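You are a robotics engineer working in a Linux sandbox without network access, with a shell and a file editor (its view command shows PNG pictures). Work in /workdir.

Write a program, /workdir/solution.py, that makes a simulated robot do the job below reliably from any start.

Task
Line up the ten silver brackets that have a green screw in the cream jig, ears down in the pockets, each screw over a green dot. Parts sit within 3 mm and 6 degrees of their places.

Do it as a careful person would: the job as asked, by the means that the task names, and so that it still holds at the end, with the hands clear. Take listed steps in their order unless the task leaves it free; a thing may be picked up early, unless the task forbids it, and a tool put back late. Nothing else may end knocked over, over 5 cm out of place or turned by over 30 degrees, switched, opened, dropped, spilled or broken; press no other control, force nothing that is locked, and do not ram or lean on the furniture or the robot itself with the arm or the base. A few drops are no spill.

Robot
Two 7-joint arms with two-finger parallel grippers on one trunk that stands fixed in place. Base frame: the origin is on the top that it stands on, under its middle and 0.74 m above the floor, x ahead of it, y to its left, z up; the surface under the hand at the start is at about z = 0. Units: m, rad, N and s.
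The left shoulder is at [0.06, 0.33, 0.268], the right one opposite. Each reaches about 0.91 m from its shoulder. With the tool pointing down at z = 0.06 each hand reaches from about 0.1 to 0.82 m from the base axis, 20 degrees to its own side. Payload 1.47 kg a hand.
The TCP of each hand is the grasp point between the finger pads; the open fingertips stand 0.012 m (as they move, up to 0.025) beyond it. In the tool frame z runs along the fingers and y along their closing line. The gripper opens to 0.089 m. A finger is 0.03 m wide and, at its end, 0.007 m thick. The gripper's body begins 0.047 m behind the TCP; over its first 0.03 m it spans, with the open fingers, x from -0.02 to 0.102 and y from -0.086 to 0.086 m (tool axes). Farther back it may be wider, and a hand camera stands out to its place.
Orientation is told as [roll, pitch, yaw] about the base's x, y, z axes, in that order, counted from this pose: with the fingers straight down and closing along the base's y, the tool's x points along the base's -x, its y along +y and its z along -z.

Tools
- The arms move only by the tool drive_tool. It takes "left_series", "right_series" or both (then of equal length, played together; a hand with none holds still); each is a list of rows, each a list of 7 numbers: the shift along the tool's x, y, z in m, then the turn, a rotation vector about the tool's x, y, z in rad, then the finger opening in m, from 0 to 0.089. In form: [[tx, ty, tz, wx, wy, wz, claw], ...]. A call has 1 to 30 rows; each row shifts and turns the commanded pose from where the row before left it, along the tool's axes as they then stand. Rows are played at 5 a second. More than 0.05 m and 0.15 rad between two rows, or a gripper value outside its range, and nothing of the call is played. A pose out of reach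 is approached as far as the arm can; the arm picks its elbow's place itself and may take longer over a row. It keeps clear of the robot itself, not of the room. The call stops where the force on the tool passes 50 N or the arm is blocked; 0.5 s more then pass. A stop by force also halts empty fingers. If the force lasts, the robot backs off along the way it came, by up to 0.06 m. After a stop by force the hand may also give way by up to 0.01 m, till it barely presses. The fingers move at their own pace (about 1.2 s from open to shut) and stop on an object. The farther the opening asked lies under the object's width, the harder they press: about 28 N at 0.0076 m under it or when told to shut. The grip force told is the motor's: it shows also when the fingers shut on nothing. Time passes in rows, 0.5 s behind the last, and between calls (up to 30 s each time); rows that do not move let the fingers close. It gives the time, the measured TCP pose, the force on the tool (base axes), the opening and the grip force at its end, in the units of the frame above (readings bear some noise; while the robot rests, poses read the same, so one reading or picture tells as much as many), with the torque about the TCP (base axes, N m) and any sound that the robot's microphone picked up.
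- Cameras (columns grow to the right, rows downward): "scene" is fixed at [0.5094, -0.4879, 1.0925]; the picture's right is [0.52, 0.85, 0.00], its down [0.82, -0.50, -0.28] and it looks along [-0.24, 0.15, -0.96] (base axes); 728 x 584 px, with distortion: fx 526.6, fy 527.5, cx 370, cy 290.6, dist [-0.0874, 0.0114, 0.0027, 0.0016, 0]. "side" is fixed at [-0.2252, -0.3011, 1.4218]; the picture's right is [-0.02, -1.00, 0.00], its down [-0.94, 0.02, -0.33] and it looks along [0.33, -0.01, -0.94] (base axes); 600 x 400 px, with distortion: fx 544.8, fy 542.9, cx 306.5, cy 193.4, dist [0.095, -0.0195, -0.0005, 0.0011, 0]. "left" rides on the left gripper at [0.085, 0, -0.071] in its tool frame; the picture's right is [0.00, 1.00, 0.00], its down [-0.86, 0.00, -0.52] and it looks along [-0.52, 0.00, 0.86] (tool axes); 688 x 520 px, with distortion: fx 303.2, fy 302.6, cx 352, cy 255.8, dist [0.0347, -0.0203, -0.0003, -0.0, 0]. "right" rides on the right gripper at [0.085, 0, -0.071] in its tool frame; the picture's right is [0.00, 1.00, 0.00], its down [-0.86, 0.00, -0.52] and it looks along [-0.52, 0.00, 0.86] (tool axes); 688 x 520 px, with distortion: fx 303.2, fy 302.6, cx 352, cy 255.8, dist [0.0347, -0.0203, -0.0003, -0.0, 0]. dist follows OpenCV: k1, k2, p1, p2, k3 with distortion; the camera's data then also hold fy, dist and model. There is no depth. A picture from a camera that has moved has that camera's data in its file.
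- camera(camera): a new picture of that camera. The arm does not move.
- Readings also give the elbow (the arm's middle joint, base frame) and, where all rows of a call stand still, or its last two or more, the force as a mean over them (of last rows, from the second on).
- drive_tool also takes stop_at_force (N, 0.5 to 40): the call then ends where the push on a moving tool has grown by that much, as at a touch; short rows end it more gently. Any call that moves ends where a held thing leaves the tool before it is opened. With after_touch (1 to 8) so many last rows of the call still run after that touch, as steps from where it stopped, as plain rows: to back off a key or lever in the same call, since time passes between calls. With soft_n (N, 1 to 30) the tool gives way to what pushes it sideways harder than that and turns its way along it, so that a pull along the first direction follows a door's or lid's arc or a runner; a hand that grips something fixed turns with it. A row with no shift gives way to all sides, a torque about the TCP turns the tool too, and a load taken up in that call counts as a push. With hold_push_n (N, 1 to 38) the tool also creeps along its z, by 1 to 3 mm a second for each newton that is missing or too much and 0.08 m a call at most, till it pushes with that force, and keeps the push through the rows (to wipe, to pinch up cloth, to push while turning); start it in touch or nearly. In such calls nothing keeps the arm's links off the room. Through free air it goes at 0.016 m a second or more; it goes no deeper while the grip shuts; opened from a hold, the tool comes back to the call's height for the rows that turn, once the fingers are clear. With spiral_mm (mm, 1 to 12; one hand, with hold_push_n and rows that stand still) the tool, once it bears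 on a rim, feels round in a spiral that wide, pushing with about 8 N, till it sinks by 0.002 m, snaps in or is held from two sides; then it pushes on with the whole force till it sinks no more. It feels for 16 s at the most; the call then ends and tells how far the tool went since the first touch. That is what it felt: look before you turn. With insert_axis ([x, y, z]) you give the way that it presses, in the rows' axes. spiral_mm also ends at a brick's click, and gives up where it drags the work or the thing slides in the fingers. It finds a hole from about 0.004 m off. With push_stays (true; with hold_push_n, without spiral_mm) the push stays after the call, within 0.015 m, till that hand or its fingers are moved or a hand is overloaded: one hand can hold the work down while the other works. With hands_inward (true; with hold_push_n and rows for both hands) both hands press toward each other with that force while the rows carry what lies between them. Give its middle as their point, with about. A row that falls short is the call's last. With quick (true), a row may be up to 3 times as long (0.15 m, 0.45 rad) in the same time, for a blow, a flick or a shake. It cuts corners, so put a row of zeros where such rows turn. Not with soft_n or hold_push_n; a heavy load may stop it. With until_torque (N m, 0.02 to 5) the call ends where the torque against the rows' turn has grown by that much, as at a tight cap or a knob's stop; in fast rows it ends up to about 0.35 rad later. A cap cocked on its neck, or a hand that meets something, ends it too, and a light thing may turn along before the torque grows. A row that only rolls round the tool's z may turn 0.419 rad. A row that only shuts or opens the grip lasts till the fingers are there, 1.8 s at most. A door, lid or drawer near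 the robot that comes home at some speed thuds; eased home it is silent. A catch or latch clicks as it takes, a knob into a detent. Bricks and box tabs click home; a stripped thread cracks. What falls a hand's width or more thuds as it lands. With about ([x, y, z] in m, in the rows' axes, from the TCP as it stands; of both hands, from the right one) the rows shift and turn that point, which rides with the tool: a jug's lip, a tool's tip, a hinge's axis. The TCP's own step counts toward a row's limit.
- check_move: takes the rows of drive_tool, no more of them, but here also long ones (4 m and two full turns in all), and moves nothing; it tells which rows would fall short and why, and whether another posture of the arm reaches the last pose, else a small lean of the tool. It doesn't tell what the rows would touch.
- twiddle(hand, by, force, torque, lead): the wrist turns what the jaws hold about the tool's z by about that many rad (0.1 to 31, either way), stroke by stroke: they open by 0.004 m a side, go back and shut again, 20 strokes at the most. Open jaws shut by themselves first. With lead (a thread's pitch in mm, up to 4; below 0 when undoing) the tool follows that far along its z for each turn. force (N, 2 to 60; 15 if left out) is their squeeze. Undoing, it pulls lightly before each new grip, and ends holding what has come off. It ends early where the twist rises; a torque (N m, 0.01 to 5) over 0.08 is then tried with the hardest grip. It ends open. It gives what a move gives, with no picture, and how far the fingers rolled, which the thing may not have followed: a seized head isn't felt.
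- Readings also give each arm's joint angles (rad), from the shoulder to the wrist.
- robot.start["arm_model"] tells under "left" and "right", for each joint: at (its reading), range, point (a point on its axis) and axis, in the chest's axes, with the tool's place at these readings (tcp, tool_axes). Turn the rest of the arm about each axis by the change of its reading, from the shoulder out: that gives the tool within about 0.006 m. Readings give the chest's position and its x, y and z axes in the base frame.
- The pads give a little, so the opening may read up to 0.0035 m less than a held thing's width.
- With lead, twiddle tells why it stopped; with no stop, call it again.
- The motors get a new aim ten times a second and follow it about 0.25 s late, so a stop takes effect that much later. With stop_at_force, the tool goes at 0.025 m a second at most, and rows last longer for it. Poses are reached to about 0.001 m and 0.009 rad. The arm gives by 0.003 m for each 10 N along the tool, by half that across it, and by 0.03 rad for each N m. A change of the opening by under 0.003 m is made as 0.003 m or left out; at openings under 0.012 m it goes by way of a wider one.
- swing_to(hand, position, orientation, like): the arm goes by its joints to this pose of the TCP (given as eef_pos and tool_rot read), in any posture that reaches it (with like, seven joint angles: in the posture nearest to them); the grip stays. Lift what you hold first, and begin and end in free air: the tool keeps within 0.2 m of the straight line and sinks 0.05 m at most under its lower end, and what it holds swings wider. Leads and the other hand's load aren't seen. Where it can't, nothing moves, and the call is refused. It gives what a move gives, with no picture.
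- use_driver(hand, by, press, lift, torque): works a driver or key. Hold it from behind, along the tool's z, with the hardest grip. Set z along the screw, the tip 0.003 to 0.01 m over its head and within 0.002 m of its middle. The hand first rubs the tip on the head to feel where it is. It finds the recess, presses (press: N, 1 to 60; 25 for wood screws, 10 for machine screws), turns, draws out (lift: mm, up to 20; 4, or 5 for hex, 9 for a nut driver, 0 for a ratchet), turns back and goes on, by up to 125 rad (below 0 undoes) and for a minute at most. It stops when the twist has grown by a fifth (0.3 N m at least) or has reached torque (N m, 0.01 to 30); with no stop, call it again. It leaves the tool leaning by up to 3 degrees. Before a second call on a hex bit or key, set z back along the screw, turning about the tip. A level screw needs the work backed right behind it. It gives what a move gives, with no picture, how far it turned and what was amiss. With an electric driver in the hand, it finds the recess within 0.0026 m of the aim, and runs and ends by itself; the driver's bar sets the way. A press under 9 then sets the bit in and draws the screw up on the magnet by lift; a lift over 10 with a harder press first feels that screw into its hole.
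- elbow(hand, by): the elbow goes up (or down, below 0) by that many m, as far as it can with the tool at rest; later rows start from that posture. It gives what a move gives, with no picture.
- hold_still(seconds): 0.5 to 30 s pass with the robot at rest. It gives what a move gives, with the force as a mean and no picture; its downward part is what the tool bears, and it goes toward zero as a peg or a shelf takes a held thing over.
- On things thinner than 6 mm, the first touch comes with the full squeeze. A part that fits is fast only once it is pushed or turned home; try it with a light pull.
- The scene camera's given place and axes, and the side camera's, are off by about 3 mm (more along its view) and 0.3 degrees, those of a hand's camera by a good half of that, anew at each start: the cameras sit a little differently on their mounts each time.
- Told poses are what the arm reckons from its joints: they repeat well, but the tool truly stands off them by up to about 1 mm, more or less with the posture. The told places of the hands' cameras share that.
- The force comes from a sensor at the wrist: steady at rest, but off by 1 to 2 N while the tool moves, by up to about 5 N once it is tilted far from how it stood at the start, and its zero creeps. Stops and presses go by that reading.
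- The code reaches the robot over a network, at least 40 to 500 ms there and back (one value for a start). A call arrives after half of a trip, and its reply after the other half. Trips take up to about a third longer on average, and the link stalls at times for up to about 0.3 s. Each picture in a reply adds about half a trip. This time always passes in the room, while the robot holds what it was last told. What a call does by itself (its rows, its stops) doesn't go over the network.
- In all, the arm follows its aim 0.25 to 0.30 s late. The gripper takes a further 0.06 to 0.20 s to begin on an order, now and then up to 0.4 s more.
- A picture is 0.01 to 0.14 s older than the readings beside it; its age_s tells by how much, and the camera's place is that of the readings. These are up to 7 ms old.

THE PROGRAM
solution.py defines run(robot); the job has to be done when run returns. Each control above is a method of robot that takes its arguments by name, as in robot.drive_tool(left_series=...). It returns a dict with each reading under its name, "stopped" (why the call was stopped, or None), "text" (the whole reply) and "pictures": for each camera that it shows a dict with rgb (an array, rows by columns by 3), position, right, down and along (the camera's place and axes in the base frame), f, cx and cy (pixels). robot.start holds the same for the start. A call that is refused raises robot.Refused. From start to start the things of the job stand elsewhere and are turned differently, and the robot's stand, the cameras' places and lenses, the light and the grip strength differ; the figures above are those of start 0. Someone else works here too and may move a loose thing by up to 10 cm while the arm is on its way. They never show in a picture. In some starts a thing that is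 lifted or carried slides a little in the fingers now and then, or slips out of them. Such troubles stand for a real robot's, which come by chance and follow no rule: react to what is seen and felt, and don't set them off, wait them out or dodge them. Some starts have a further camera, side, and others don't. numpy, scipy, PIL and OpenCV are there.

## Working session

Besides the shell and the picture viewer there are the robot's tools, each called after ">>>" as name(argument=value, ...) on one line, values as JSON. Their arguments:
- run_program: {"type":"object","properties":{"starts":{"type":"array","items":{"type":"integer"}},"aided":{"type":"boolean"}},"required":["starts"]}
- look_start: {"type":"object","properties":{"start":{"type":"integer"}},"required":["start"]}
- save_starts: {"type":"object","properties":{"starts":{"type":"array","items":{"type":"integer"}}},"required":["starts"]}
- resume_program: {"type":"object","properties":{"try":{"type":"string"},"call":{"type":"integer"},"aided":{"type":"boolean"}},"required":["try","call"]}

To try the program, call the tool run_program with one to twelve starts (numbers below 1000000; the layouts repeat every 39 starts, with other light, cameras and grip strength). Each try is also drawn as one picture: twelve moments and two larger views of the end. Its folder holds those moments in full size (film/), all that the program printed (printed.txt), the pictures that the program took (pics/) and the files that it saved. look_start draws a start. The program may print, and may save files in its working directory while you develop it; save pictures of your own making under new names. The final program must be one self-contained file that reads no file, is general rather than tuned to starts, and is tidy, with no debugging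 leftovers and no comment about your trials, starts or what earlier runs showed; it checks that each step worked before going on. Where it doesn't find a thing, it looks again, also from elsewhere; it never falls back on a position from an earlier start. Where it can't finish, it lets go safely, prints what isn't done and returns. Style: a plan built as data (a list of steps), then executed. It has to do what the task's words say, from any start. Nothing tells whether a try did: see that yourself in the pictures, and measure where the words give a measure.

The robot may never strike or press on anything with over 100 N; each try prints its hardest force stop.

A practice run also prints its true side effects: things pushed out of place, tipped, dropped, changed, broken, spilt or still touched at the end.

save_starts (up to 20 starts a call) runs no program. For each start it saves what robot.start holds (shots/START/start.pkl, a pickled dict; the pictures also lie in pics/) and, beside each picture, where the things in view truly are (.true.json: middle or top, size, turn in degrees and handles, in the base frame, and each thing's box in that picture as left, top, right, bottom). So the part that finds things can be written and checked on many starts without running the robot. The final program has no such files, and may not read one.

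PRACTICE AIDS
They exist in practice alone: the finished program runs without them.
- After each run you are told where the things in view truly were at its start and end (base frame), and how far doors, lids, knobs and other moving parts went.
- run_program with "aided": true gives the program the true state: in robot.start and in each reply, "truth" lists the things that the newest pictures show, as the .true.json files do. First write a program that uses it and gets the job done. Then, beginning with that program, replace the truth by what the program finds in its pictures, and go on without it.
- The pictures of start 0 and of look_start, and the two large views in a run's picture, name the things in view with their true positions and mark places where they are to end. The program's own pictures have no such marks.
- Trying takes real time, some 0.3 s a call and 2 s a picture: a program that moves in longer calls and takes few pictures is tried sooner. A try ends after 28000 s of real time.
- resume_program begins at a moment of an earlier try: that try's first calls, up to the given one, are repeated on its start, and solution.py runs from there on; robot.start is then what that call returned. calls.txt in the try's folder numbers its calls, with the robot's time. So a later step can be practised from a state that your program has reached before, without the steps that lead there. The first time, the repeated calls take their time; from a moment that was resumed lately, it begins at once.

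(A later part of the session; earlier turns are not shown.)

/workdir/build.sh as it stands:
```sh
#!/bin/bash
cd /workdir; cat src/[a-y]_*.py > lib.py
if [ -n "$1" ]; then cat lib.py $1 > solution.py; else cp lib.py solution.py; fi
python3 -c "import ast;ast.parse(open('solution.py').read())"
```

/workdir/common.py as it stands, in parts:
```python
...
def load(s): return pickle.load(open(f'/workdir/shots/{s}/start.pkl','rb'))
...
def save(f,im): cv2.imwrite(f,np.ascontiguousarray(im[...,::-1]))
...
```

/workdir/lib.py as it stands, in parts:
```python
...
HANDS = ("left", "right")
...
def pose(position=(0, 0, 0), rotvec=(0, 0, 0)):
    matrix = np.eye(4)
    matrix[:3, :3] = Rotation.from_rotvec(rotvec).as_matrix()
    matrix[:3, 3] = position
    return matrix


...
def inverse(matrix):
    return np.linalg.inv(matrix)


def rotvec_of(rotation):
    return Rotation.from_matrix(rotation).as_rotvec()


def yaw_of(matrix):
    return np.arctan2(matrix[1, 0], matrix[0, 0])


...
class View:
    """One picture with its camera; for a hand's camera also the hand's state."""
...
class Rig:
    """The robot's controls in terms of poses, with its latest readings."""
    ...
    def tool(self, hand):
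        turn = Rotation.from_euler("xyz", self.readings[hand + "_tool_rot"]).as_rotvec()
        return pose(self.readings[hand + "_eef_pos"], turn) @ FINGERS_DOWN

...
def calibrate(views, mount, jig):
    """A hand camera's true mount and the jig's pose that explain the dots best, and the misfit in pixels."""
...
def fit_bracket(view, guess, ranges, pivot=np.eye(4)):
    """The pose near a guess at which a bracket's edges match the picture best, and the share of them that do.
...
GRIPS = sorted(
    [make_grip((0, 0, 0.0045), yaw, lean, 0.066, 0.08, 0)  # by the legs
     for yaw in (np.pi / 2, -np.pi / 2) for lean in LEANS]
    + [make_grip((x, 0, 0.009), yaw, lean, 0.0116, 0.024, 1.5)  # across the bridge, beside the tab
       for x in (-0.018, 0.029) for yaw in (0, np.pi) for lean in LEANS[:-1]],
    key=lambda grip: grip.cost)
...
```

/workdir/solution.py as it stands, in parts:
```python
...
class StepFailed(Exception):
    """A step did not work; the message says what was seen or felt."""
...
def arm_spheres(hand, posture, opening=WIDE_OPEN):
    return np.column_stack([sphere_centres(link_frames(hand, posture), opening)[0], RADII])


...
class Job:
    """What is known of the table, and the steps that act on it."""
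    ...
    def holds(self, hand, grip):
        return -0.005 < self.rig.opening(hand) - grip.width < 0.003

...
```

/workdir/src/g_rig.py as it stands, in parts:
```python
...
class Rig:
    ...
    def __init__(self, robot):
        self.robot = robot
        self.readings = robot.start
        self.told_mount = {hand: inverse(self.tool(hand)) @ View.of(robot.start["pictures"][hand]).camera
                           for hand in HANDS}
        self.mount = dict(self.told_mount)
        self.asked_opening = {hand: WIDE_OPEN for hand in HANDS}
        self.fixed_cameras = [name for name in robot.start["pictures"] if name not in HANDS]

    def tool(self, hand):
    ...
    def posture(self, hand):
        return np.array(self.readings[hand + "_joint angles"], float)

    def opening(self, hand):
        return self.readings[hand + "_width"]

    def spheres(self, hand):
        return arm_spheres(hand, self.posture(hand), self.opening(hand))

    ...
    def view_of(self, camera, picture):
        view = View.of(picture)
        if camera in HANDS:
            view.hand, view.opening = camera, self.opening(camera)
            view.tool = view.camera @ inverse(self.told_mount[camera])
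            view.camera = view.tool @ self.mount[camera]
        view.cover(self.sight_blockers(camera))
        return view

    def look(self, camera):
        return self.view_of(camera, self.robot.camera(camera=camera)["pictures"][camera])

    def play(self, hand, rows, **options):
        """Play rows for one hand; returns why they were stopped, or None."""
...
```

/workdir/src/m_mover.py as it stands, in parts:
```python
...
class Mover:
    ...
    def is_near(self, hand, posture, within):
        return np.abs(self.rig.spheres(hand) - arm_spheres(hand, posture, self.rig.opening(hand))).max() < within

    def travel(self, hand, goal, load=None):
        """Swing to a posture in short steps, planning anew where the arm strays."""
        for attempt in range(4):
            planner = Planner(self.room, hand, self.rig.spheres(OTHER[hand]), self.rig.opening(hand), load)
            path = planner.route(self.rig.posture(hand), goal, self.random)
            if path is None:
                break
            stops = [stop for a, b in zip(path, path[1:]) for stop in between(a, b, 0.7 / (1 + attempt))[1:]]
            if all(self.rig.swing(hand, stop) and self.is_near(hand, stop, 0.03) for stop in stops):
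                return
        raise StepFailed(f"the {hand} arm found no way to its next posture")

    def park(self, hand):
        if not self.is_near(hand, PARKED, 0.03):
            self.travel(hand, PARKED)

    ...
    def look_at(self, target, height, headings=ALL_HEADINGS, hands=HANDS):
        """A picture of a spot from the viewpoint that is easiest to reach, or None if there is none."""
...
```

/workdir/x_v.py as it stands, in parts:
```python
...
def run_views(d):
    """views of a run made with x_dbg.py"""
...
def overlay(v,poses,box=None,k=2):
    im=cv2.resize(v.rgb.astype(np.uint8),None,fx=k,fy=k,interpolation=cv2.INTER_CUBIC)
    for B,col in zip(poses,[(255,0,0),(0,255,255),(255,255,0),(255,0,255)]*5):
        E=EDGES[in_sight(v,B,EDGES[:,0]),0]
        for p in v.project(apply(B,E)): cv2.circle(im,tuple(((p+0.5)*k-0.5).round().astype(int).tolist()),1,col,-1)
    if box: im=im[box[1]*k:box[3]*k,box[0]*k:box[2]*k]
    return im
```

```bash
cd /workdir && cat > x_e2.py <<'EOF'
from lib import *
import pickle,sys
np.set_printoptions(suppress=True,linewidth=200,precision=2)
for d in ('011_start14','011_start9'):
    log,told,mount,jig,t00=pickle.load(open(f'runs/{d}/exp.pkl','rb'))
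    print(d, list(log[0]['raw'].keys()))
    def off(a,b):
        return np.r_[(b[:3,3]-a[:3,3])*1000, np.degrees(rotvec_of(b[:3,:3]@a[:3,:3].T))]
    N=pose((0.085,0,-0.071)); N[:3,:3]=told['right'][:3,:3]
    for h in HANDS:
        print(h,'told',told[h][:3,3]*1000, np.degrees(rotvec_of(told[h][:3,:3])))
        for l in log:
            if l['hand']!=h: continue
            print('t0->t1',off(l['t0'],l['t1']),'t1->t2',off(l['t1'],l['t2']),'c0->c1',off(l['c0'],l['c1']),'\n      t2N->c1',off(l['t2']@N,l['c1']), 't0N->c0',off(l['t0']@N,l['c0']),l['age'])
EOF
python3 x_e2.py | cut -c1-200 | head -70
```

```text
011_start14 ['stopped', 'text', 'time', 'left_eef_pos', 'left_tool_rot', 'left_ft_force', 'left_mean force', 'left_ft_torque', 'left_width', 'left_grasp_force', 'left_joint angles', 'left_elbow', 'rig
left told [ 85.15  -0.85 -70.82] [-24.38 -24.32  87.62]
t0->t1 [ 0.    0.    0.   -0.06  0.11 -0.11] t1->t2 [0. 0. 0. 0. 0. 0.] c0->c1 [ 0.   -0.1   0.   -0.   -0.01 -0.04] 
      t2N->c1 [-0.2  -0.59 -0.04  0.15  0.09 -0.04] t0N->c0 [-0.23 -0.42  0.04  0.1   0.21 -0.11] 0.017
t0->t1 [ 0.  -0.1  0.1  0.   0.   0. ] t1->t2 [0.  0.1 0.  0.  0.  0. ] c0->c1 [ 0.   -0.1   0.1  -0.   -0.01 -0.  ] 
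      t2N->c1 [ 0.15 -0.66 -0.23  0.09  0.09 -0.05] t0N->c0 [ 0.15 -0.56 -0.23  0.09  0.1  -0.04] 0.03
t0->t1 [ 0.2   1.    0.7  -0.23 -0.11 -0.  ] t1->t2 [ 0.   0.  -0.1  0.   0.   0. ] c0->c1 [ 0.1   0.3   0.2  -0.02 -0.01  0.01] 
      t2N->c1 [-0.12 -0.84 -0.27  0.09  0.12 -0.07] t0N->c0 [-0.16  0.14  0.47 -0.12  0.02 -0.07] 0.037
t0->t1 [ 0.1   0.    0.2  -0.05  0.02  0.11] t1->t2 [0.1 0.  0.  0.  0.  0. ] c0->c1 [ 0.1 -0.1  0.1  0.  -0.  -0. ] 
      t2N->c1 [-0.29 -0.54 -0.07 -0.01  0.18 -0.11] t0N->c0 [-0.1  -0.22  0.03 -0.06  0.2   0.01] 0.037
t0->t1 [-0.5   0.   -0.1  -0.   -0.   -0.11] t1->t2 [0.  0.1 0.  0.  0.  0. ] c0->c1 [ 0.    0.    0.    0.   -0.   -0.03] 
      t2N->c1 [ 0.06 -0.64 -0.33 -0.11  0.04 -0.06] t0N->c0 [-0.28 -0.61 -0.43 -0.11  0.04 -0.15] 0.04
t0->t1 [ 0.   -0.1   0.1  -0.   -0.    0.11] t1->t2 [0. 0. 0. 0. 0. 0.] c0->c1 [ 0.   -0.1   0.   -0.    0.01  0.02] 
      t2N->c1 [-0.37 -0.65  0.06  0.09  0.   -0.08] t0N->c0 [-0.3  -0.81  0.16  0.09 -0.    0.01] 0.038
t0->t1 [-0.2   0.   -0.2   0.11 -0.04 -0.23] t1->t2 [0. 0. 0. 0. 0. 0.] c0->c1 [ 0.    0.    0.    0.    0.01 -0.03] 
      t2N->c1 [-0.   -0.94  0.07  0.06  0.11 -0.02] t0N->c0 [-0.57 -0.94 -0.3   0.17  0.06 -0.22] 0.046
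right told [ 86.5   0.3 -71.5] [-24.3  -24.33  87.55]
t0->t1 [-0.2  -0.2   0.1   0.11 -0.    0.11] t1->t2 [0. 0. 0. 0. 0. 0.] c0->c1 [ 0.    0.    0.   -0.   -0.    0.02] 
      t2N->c1 [-1.63  0.44  0.47  0.05  0.14 -0.07] t0N->c0 [-1.66  0.1   0.4   0.17  0.14  0.02] 0.025
t0->t1 [ 0.    0.   -0.1   0.    0.   -0.11] t1->t2 [0. 0. 0. 0. 0. 0.] c0->c1 [ 0.    0.    0.1  -0.   -0.01 -0.01] 
      t2N->c1 [-1.69  0.56  0.48 -0.14  0.08  0.02] t0N->c0 [-1.52  0.56  0.28 -0.14  0.09 -0.08] 0.047
t0->t1 [ 0.4  -0.1   0.2   0.11  0.04 -0.  ] t1->t2 [0. 0. 0. 0. 0. 0.] c0->c1 [ 0.1   0.    0.1   0.01 -0.01  0.  ] 
      t2N->c1 [-1.69  0.51  0.77 -0.12  0.07 -0.06] t0N->c0 [-1.33  0.28  0.87 -0.02  0.12 -0.07] 0.026
t0->t1 [-0.1   0.1  -0.1  -0.11  0.04 -0.06] t1->t2 [0. 0. 0. 0. 0. 0.] c0->c1 [ 0.   -0.   -0.1  -0.01  0.01 -0.04] 
      t2N->c1 [-1.27  0.94  0.43 -0.11  0.05 -0.08] t0N->c0 [-1.24  1.13  0.26 -0.21  0.09 -0.1 ] 0.03
t0->t1 [-0.2  -0.2   0.    0.   -0.   -0.11] t1->t2 [0. 0. 0. 0. 0. 0.] c0->c1 [-0.    0.    0.    0.   -0.   -0.01] 
      t2N->c1 [-1.47  0.58  0.56 -0.07 -0.03 -0.04] t0N->c0 [-1.61  0.53  0.56 -0.07 -0.03 -0.14] 0.024
t0->t1 [0.   0.1  0.   0.05 0.02 0.  ] t1->t2 [ 0.   0.  -0.1  0.   0.   0. ] c0->c1 [ 0.   -0.   -0.1  -0.    0.    0.02] 
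      t2N->c1 [-1.42  0.42  0.69  0.07  0.15 -0.  ] t0N->c0 [-1.39  0.45  0.6   0.12  0.16 -0.02] 0.035
011_start9 ['stopped', 'text', 'time', 'left_eef_pos', 'left_tool_rot', 'left_ft_force', 'left_mean force', 'left_ft_torque', 'left_width', 'left_grasp_force', 'left_joint angles', 'left_elbow', 'righ
left told [ 84.3  -0.2 -70.9] [-24.48 -24.33  87.54]
t0->t1 [ 0.2  -0.3   0.    0.11  0.11 -0.23] t1->t2 [0. 0. 0. 0. 0. 0.] c0->c1 [ 0.1  -0.1   0.1   0.03  0.   -0.05] 
      t2N->c1 [ 0.65 -0.2  -0.1  -0.01 -0.04  0.13] t0N->c0 [ 0.56 -0.54 -0.37  0.08  0.07 -0.04] 0.113
t0->t1 [ 0.2   0.5   0.1  -0.11 -0.   -0.  ] t1->t2 [0. 0. 0. 0. 0. 0.] c0->c1 [ 0.    0.2   0.1  -0.01 -0.02  0.01] 
      t2N->c1 [ 0.5  -0.4   0.    0.   -0.01  0.12] t0N->c0 [ 0.7   0.04  0.17 -0.1   0.    0.11] 0.104
t0->t1 [ 0.    0.1  -0.1  -0.   -0.   -0.11] t1->t2 [0. 0. 0. 0. 0. 0.] c0->c1 [ 0.    0.   -0.1   0.01  0.01 -0.03] 
      t2N->c1 [0.56 0.09 0.06 0.04 0.01 0.1 ] t0N->c0 [0.73 0.19 0.06 0.03 0.   0.02] 0.094
t0->t1 [ 0.2   0.   -0.1  -0.11  0.17 -0.17] t1->t2 [0. 0. 0. 0. 0. 0.] c0->c1 [ 0.1   0.    0.   -0.01 -0.01  0.02] 
      t2N->c1 [ 0.44 -0.31 -0.13  0.02 -0.12  0.08] t0N->c0 [ 0.65 -0.4  -0.4  -0.09  0.06 -0.11] 0.103
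t0->t1 [ 0.   -0.1   0.   -0.    0.   -0.06] t1->t2 [0. 0. 0. 0. 0. 0.] c0->c1 [ 0.    0.    0.   -0.01 -0.01 -0.03] 
      t2N->c1 [ 0.71 -0.06 -0.23  0.16  0.01  0.03] t0N->c0 [ 0.79 -0.2  -0.23  0.16  0.02  0.  ] 0.111
t0->t1 [ 0.2  -0.2   0.3  -0.05 -0.02  0.06] t1->t2 [0. 0. 0. 0. 0. 0.] c0->c1 [ 0.    0.    0.1  -0.01 -0.01  0.03] 
      t2N->c1 [ 0.57 -0.18 -0.1   0.03 -0.02  0.11] t0N->c0 [ 0.77 -0.39  0.1  -0.02 -0.03  0.14] 0.105
t0->t1 [ 0.   -0.1  -0.2   0.    0.   -0.11] t1->t2 [ 0.   0.  -0.1  0.   0.   0. ] c0->c1 [-0.1   0.   -0.1   0.   -0.   -0.06] 
      t2N->c1 [ 0.44 -0.43 -0.33 -0.07 -0.04  0.12] t0N->c0 [ 0.38 -0.46 -0.53 -0.07 -0.04  0.07] 0.088
right told [ 86.1   -1.43 -71.4 ] [-24.46 -24.43  87.61]
t0->t1 [ 0.   -0.4   0.    0.11 -0.    0.11] t1->t2 [0. 0. 0. 0. 0. 0.] c0->c1 [ 0.    0.    0.1   0.   -0.    0.03] 
      t2N->c1 [-1.06 -1.    0.3  -0.04 -0.11  0.05] t0N->c0 [-0.89 -1.54  0.03  0.07 -0.11  0.13] 0.1
t0->t1 [ 0.    0.1   0.    0.    0.   -0.11] t1->t2 [0. 0. 0. 0. 0. 0.] c0->c1 [ 0.   -0.    0.   -0.   -0.01 -0.03] 
      t2N->c1 [-0.75 -1.4   0.4   0.1  -0.    0.09] t0N->c0 [-0.58 -1.3   0.4   0.1   0.    0.01] 0.106
t0->t1 [ 0.1   0.    0.2   0.11 -0.04 -0.  ] t1->t2 [0. 0. 0. 0. 0. 0.] c0->c1 [-0.1  -0.1  -0.1   0.02 -0.02 -0.01] 
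      t2N->c1 [-0.53 -1.21  0.57  0.02 -0.12  0.15] t0N->c0 [-0.39 -1.24  0.87  0.1  -0.15  0.16] 0.115
t0->t1 [-0.1   0.   -0.3  -0.11  0.04 -0.11] t1->t2 [0. 0. 0. 0. 0. 0.] c0->c1 [ 0.1   0.   -0.1  -0.01  0.01 -0.03] 
      t2N->c1 [-0.74 -1.07  0.36  0.11  0.01  0.09] t0N->c0 [-0.72 -1.   -0.01  0.01  0.04  0.01] 0.103
t0->t1 [-0.1  -0.1   0.1   0.    0.   -0.06] t1->t2 [0.  0.1 0.  0.  0.  0. ] c0->c1 [ 0.   -0.    0.   -0.    0.   -0.04] 
      t2N->c1 [-0.96 -1.28  0.35  0.02  0.04  0.04] t0N->c0 [-1.03 -1.2   0.45  0.02  0.04  0.03] 0.111
t0->t1 [ 0.1 -0.1  0.1  0.   0.   0. ] t1->t2 [0. 0. 0. 0. 0. 0.] c0->c1 [ 0.    0.   -0.1  -0.01  0.01  0.03] 
      t2N->c1 [-0.65 -1.46  0.23 -0.04 -0.03  0.15] t0N->c0 [-0.55 -1.56  0.43 -0.03 -0.04  0.12] 0.108
```

```bash
cd /workdir && cat > x_e3.py <<'EOF'
from lib import *
import pickle,sys
np.set_printoptions(suppress=True,linewidth=200,precision=2)
for d in ('011_start14','011_start9'):
    log,told,mount,jig,t00=pickle.load(open(f'runs/{d}/exp.pkl','rb'))
    for h in HANDS:
        L=[l for l in log if l['hand']==h]
        vs=[]
        for l in L:
            v=View(**l['view']); v.rgb=v.rgb.astype(np.float32); v.covered=v.covered.astype(np.float32); v.tool=l['t1']; v.camera=v.tool@told[h]; vs.append(v)
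        cal=[v for v in vs if v.tool[2,3]<0.2]
        m,j,mis=calibrate(cal,told[h],jig[h])
        print(d,h,len(cal),'told',told[h][:3,3]*1000,np.degrees(rotvec_of(told[h][:3,:3])),'cal',m[:3,3]*1000,np.degrees(rotvec_of(m[:3,:3])),'jig',j[:2,3]*1000,np.degrees(yaw_of(j)).round(2),'misfit',np.median(np.abs(mis)).round(2),np.abs(mis).max().round(2), 'old', mount[h][:3,3]*1000, jig[h][:2,3]*1000)
EOF
python3 x_e3.py; python3 -c "
import pickle,numpy as np
from lib import *
np.set_printoptions(suppress=True,linewidth=200,precision=2)
for s in range(0,39,4):
    st=pickle.load(open(f'shots/{s}/start.pkl','rb'))
    class R: start=st
    r=Rig(R)
    print(s,[ (r.told_mount[h][:3,3]*1000, np.degrees(rotvec_of(r.told_mount[h][:3,:3]))) for h in HANDS], st['pictures']['left']['f'], st['pictures']['left']['rgb'].shape)
"
```

```text
011_start14 left 4 told [ 85.15  -0.85 -70.82] [-24.38 -24.32  87.62] cal [ 86.93  -0.47 -71.65] [-24.44 -24.34  87.57] jig [300.75  -7.37] -0.14 misfit 0.17 0.97 old [ 87.16  -1.12 -71.45] [300.3   -7.96]
011_start14 right 4 told [ 86.5   0.3 -71.5] [-24.3  -24.33  87.55] cal [ 85.31  -1.4  -70.52] [-24.32 -24.36  87.53] jig [299.73  -6.77] -0.09 misfit 0.15 0.53 old [ 86.91  -1.21 -70.4 ] [298.12  -6.29]
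011_start9 left 4 told [ 84.3  -0.2 -70.9] [-24.48 -24.33  87.54] cal [ 84.01   1.33 -68.35] [-24.36 -24.33  87.56] jig [249.18 -56.41] -0.09 misfit 0.2 0.53 old [ 83.64   1.08 -68.24] [249.86 -56.47]
011_start9 right 4 told [ 86.1   -1.43 -71.4 ] [-24.46 -24.43  87.61] cal [ 84.27  -0.02 -67.92] [-24.56 -24.35  87.58] jig [249.69 -56.39] 0.11 misfit 0.16 0.54 old [ 85.14  -1.45 -67.89] [248.83 -57.61]
0 [(array([ 84.7,   0.3, -70.7]), array([-24.43, -24.29,  87.59])), (array([ 84.4 ,  -0.94, -70.9 ]), array([-24.5 , -24.27,  87.55]))] 303.2 (520, 688, 3)
4 [(array([ 84.56,   0.3 , -71.17]), array([-24.35, -24.34,  87.6 ])), (array([ 85.06,  -1.86, -71.67]), array([-24.44, -24.34,  87.59]))] 303.2 (520, 688, 3)
8 [(array([ 85.1 ,  -0.63, -70.6 ]), array([-24.45, -24.38,  87.63])), (array([ 86.06,   0.46, -71.57]), array([-24.47, -24.29,  87.66]))] 303.2 (520, 688, 3)
12 [(array([ 84.46,   0.41, -70.87]), array([-24.34, -24.34,  87.58])), (array([ 85.55,  -1.27, -71.43]), array([-24.41, -24.25,  87.64]))] 303.2 (520, 688, 3)
16 [(array([ 85.6,  -0.2, -70.9]), array([-24.39, -24.43,  87.63])), (array([ 85. ,   0.9, -71.2]), array([-24.39, -24.4 ,  87.64]))] 303.2 (520, 688, 3)
20 [(array([ 84.9 ,   0.57, -70.8 ]), array([-24.4 , -24.4 ,  87.68])), (array([ 84.1,  -0.9, -71.4]), array([-24.39, -24.41,  87.57]))] 303.2 (520, 688, 3)
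24 [(array([ 85.04,  -0.87, -70.43]), array([-24.45, -24.46,  87.59])), (array([ 86.4 ,  -0.03, -71.6 ]), array([-24.43, -24.4 ,  87.65]))] 303.2 (520, 688, 3)
28 [(array([ 84.8 ,   0.47, -70.9 ]), array([-24.41, -24.46,  87.5 ])), (array([ 84.1,  -1.1, -71.2]), array([-24.37, -24.4 ,  87.5 ]))] 303.2 (520, 688, 3)
32 [(array([ 85.7 ,   0.01, -71.1 ]), array([-24.35, -24.45,  87.64])), (array([ 84.8,   1.6, -71.4]), array([-24.34, -24.45,  87.62]))] 303.2 (520, 688, 3)
36 [(array([ 85.6 ,  -0.23, -70.9 ]), array([-24.45, -24.49,  87.66])), (array([ 85.2,   1.3, -71.6]), array([-24.4 , -24.43,  87.56]))] 303.2 (520, 688, 3)
```

```bash
cd /workdir && python3 - <<'EOF'
import re
p='src/g_rig.py'; s=open(p).read()
s=s.replace('''        self.fixed_cameras = [name for name in robot.start["pictures"] if name not in HANDS]
''','')
s=s.replace('''            view.hand, view.opening = camera, self.opening(camera)
            view.tool = view.camera @ inverse(self.told_mount[camera])
            view.camera''','''            view.hand, view.tool, view.opening = camera, self.tool(camera), self.opening(camera)
            view.camera''')
s=s.replace('''    def look(self, camera):
        return''','''    def look(self, camera):
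        """A picture taken once the arm has settled."""
        self.readings = self.robot.hold_still(seconds=0.5)
        return''')
open(p,'w').write(s)
EOF
./build.sh; cat > x_e4.py <<'EOF'
from x_v import *
np.set_printoptions(suppress=True,linewidth=200,precision=2)
vs,told,mount=run_views('010_start14')
M=pose(np.array([85.31,-1.4,-70.52])/1000,np.radians([-24.32,-24.36,87.53]))
ims=[]
for i,g in ((16,0),(19,0),(25,None)):
    v=vs[i]; v.tool=v.camera@inverse(M)
    best=None
    for grip in GRIPS[:6]:
        pads = grip.tool @ pose((0, 0, 0.012))
        held, support = fit_bracket(v, v.tool @ inverse(grip.tool), (0.004, 0.0005, 0.004, 0, 0.1, 0), pads)
        if best is None or support>best[0]: best=(support,held,grip,pads)
    support,held,grip,pads=best
    slide = inverse(pads) @ grip.tool @ inverse(v.tool)@held @ pads
    print(i,support,slide[:3,3]*1000,np.degrees(rotvec_of(slide[:3,:3])))
    ims.append(overlay(v,[v.tool@inverse(grip.tool)],(170,190,530,330),4))
save('t.png',np.vstack(ims))
EOF
python3 x_e4.py
```

```text
16 0.8141012472064102 [-0.71  0.16  0.1 ] [ 0.   -3.62 -0.  ]
19 0.7245540165288908 [3.32 0.15 0.24] [  0.   -16.48   0.  ]
25 0.8815531550602405 [-3.54  0.02  3.91] [-0.   2.9 -0. ]
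```

View /workdir/t.png

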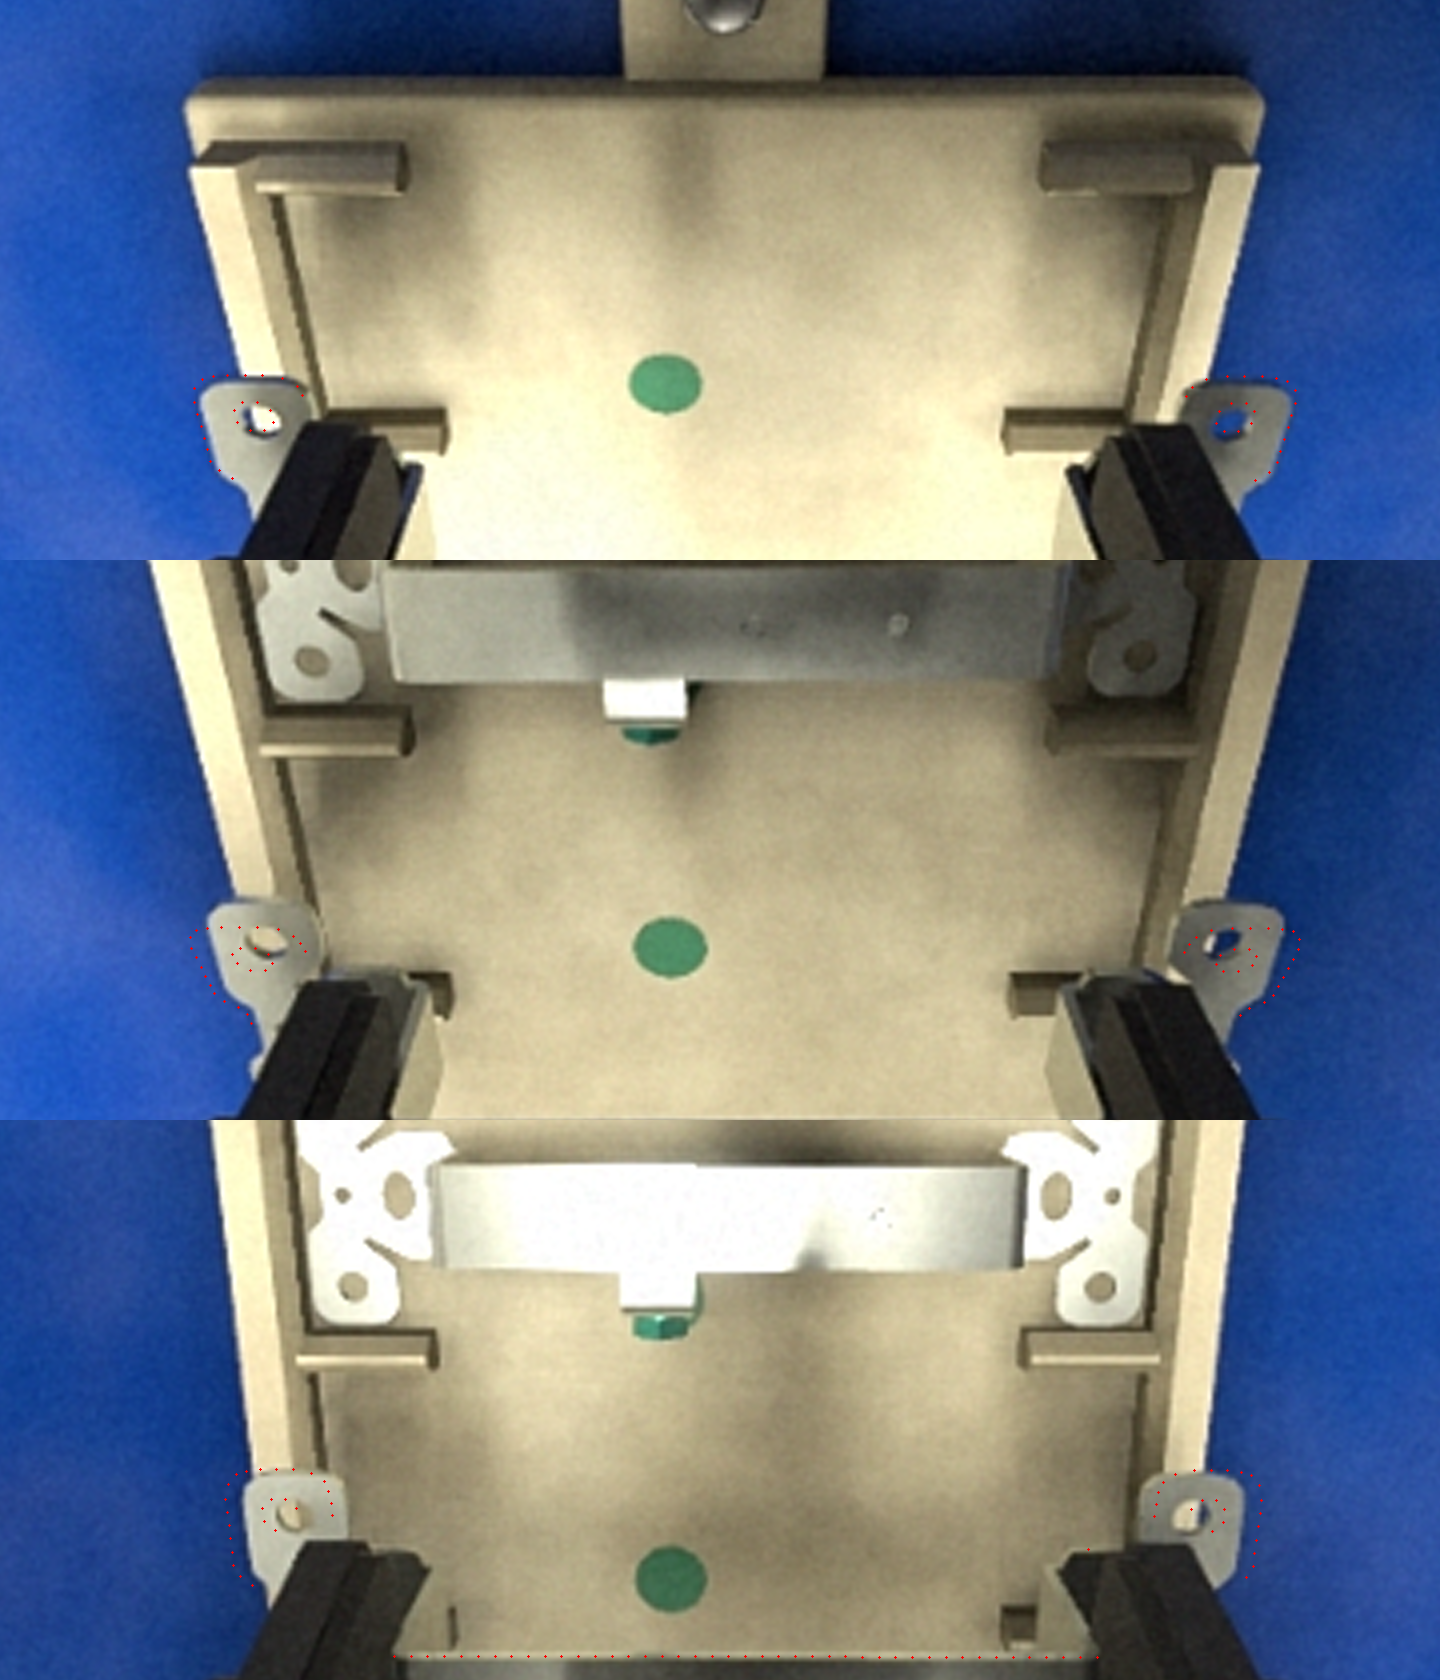

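```bash
cd /workdir && cat > x_e4.py <<'EOF'
from x_v import *
np.set_printoptions(suppress=True,linewidth=200,precision=2)
vs,told,mount=run_views('010_start14')
M=pose(np.array([85.31,-1.4,-70.52])/1000,np.radians([-24.32,-24.36,87.53]))
ims=[]
for i,g in ((16,0),(19,0),(22,0)):
    v=vs[i]; v.tool=v.camera@inverse(M)
    best=None
    for grip in GRIPS[:2]:
        pads = grip.tool @ pose((0, 0, 0.012))
        held, support = fit_bracket(v, v.tool @ inverse(grip.tool), (0.008, 0.0005, 0.008, 0, 0.3, 0), pads)
        if best is None or support>best[0]: best=(support,held,grip,pads)
    support,held,grip,pads=best
    slide = inverse(pads) @ grip.tool @ inverse(v.tool)@held @ pads
    print(i,support,slide[:3,3]*1000,np.degrees(rotvec_of(slide[:3,:3])))
    ims.append(overlay(v,[held],(200,275,500,405),4))
save('t.png',np.vstack(ims))
EOF
python3 x_e4.py
```

```text
16 0.8141012472064102 [-0.71  0.16  0.1 ] [ 0.   -3.62 -0.  ]
19 0.7203147681669309 [1.37 0.13 3.7 ] [ 0.   -1.94 -0.  ]
22 0.7868122170868987 [1.95 0.17 1.98] [-0.  -2.8 -0. ]
```

View /workdir/t.png

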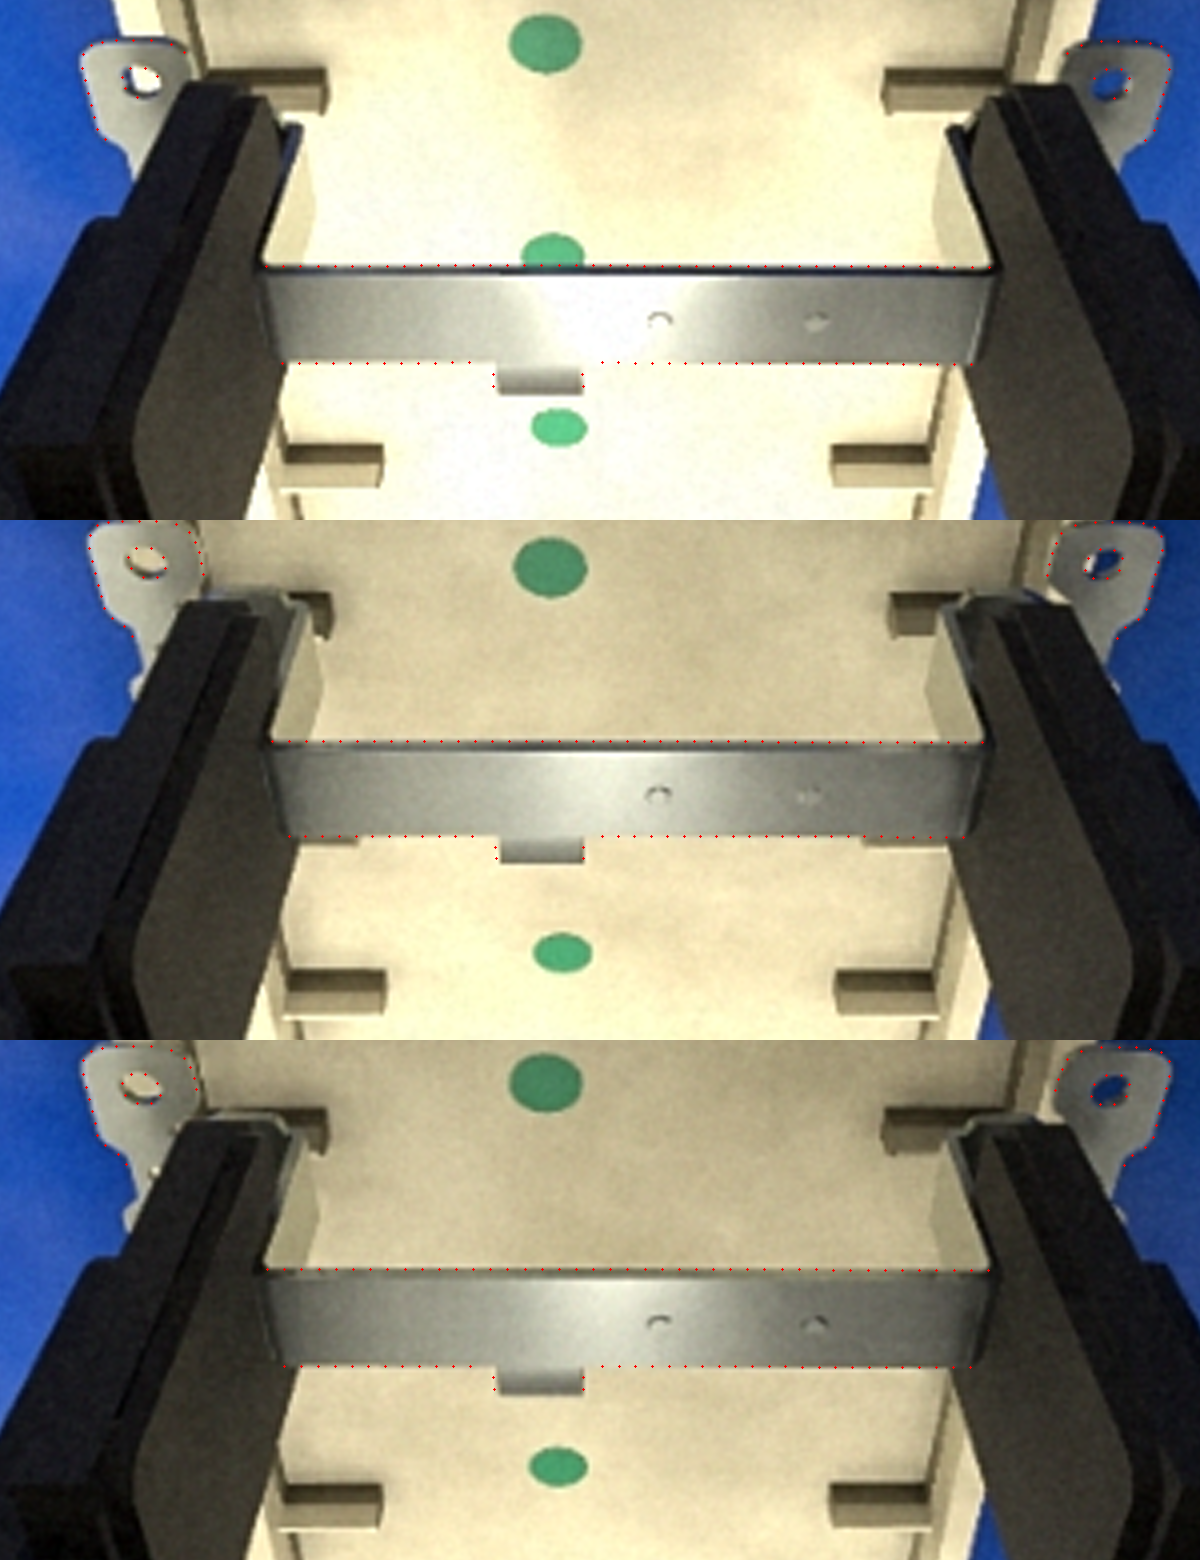

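```bash
cd /workdir && python3 - <<'EOF'
p='src/g_rig.py'; s=open(p).read()
s=s.replace('''    def spheres(self, hand):''','''    def holds(self, hand):
        """Whether something keeps the fingers from shutting as far as asked."""
        return self.opening(hand) > self.asked_opening[hand] + 0.004

    def settle(self):
        self.readings = self.robot.hold_still(seconds=0.5)

    def spheres(self, hand):''')
s=s.replace('''        """A picture taken once the arm has settled."""
        self.readings = self.robot.hold_still(seconds=0.5)
''','''        self.settle()
''')
open(p,'w').write(s)
p='src/m_mover.py'; s=open(p).read()
s=s.replace('''            if all(self.rig.swing(hand, stop) and self.is_near(hand, stop, 0.03) for stop in stops):
                return
''','''            if all(self.rig.swing(hand, stop) and self.is_near(hand, stop, 0.03)
                   and (load is None or self.rig.holds(hand)) for stop in stops):
                return
            self.rig.settle()
            if load is not None and not self.rig.holds(hand):
                raise StepFailed("the bracket left the fingers on the way")
''')
open(p,'w').write(s)
EOF
cat > x_dbg.py <<'EOF'
# ---- dev instrumentation
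import pickle as _pk
_run = run
def run(robot):
    views = []
    look, swing = Rig.look, Rig.swing
    def my_look(self, camera):
        v = look(self, camera); d = {k: getattr(v, k) for k in ('camera','matrix','distortion','hand','tool','opening')}
        d['time'] = self.readings['time']; d['posture'] = {h: self.posture(h) for h in HANDS}; d['truth'] = self.last_truth; views.append(d); print('DBG pic', len(views) - 1, d['time'])
        _pk.dump((views, self.told_mount, self.mount), open('views.pkl', 'wb')); return v
    class Proxy:
        def __getattr__(self, n): return getattr(robot, n)
        def camera(self, **k):
            r = robot.camera(**k); Rig.last_truth = r.get('truth'); return r
    def my_swing(self, h, q):
        q0 = self.posture(h); ok = swing(self, h, q); e = np.abs(self.spheres(h) - arm_spheres(h, q, self.opening(h))).max()
        if not ok or e > 0.02: print('DBG swing', h, ok, q0.round(2), q.round(2), self.posture(h).round(2), round(e, 3), self.readings['stopped'], self.opening(h), self.tool(h)[:3, 3])
        return ok
    drive = Rig.drive
    def off(a, b):
        d = inverse(a) @ b; return (d[:3, 3] * 1000).round(1), np.degrees(rotvec_of(d[:3, :3])).round(1)
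    def my_drive(self, h, goal, *a, **k):
        r = drive(self, h, goal, *a, **k)
        if r: print('DBG drv stop', *off(goal, self.tool(h)), r[:110], self.readings[h + '_ft_force'], self.opening(h))
        return r
    Rig.look, Rig.swing, Rig.drive = my_look, my_swing, my_drive
    if hasattr(Job, 'let_go') and EXTRA_PICS:
        let_go = Job.let_go
        def my_let_go(self):
            h = self.mover.working; spot = self.rig.tool(h)[:3, 3]; print('DBG failure at', spot, self.rig.readings['text'][:200])
            let_go(self)
            for k in range(3): self.look_at(spot, 0.16, k * 2.1 + np.array([0, -0.5, 0.5]), [h])
        Job.let_go = my_let_go
    _run(Proxy())
    print(' ' * 1600)
EXTRA_PICS = True
EOF
./build.sh x_dbg.py; grep -n "def run" solution.py
```

```text
1420:def run(robot):
1431:def run(robot):
```

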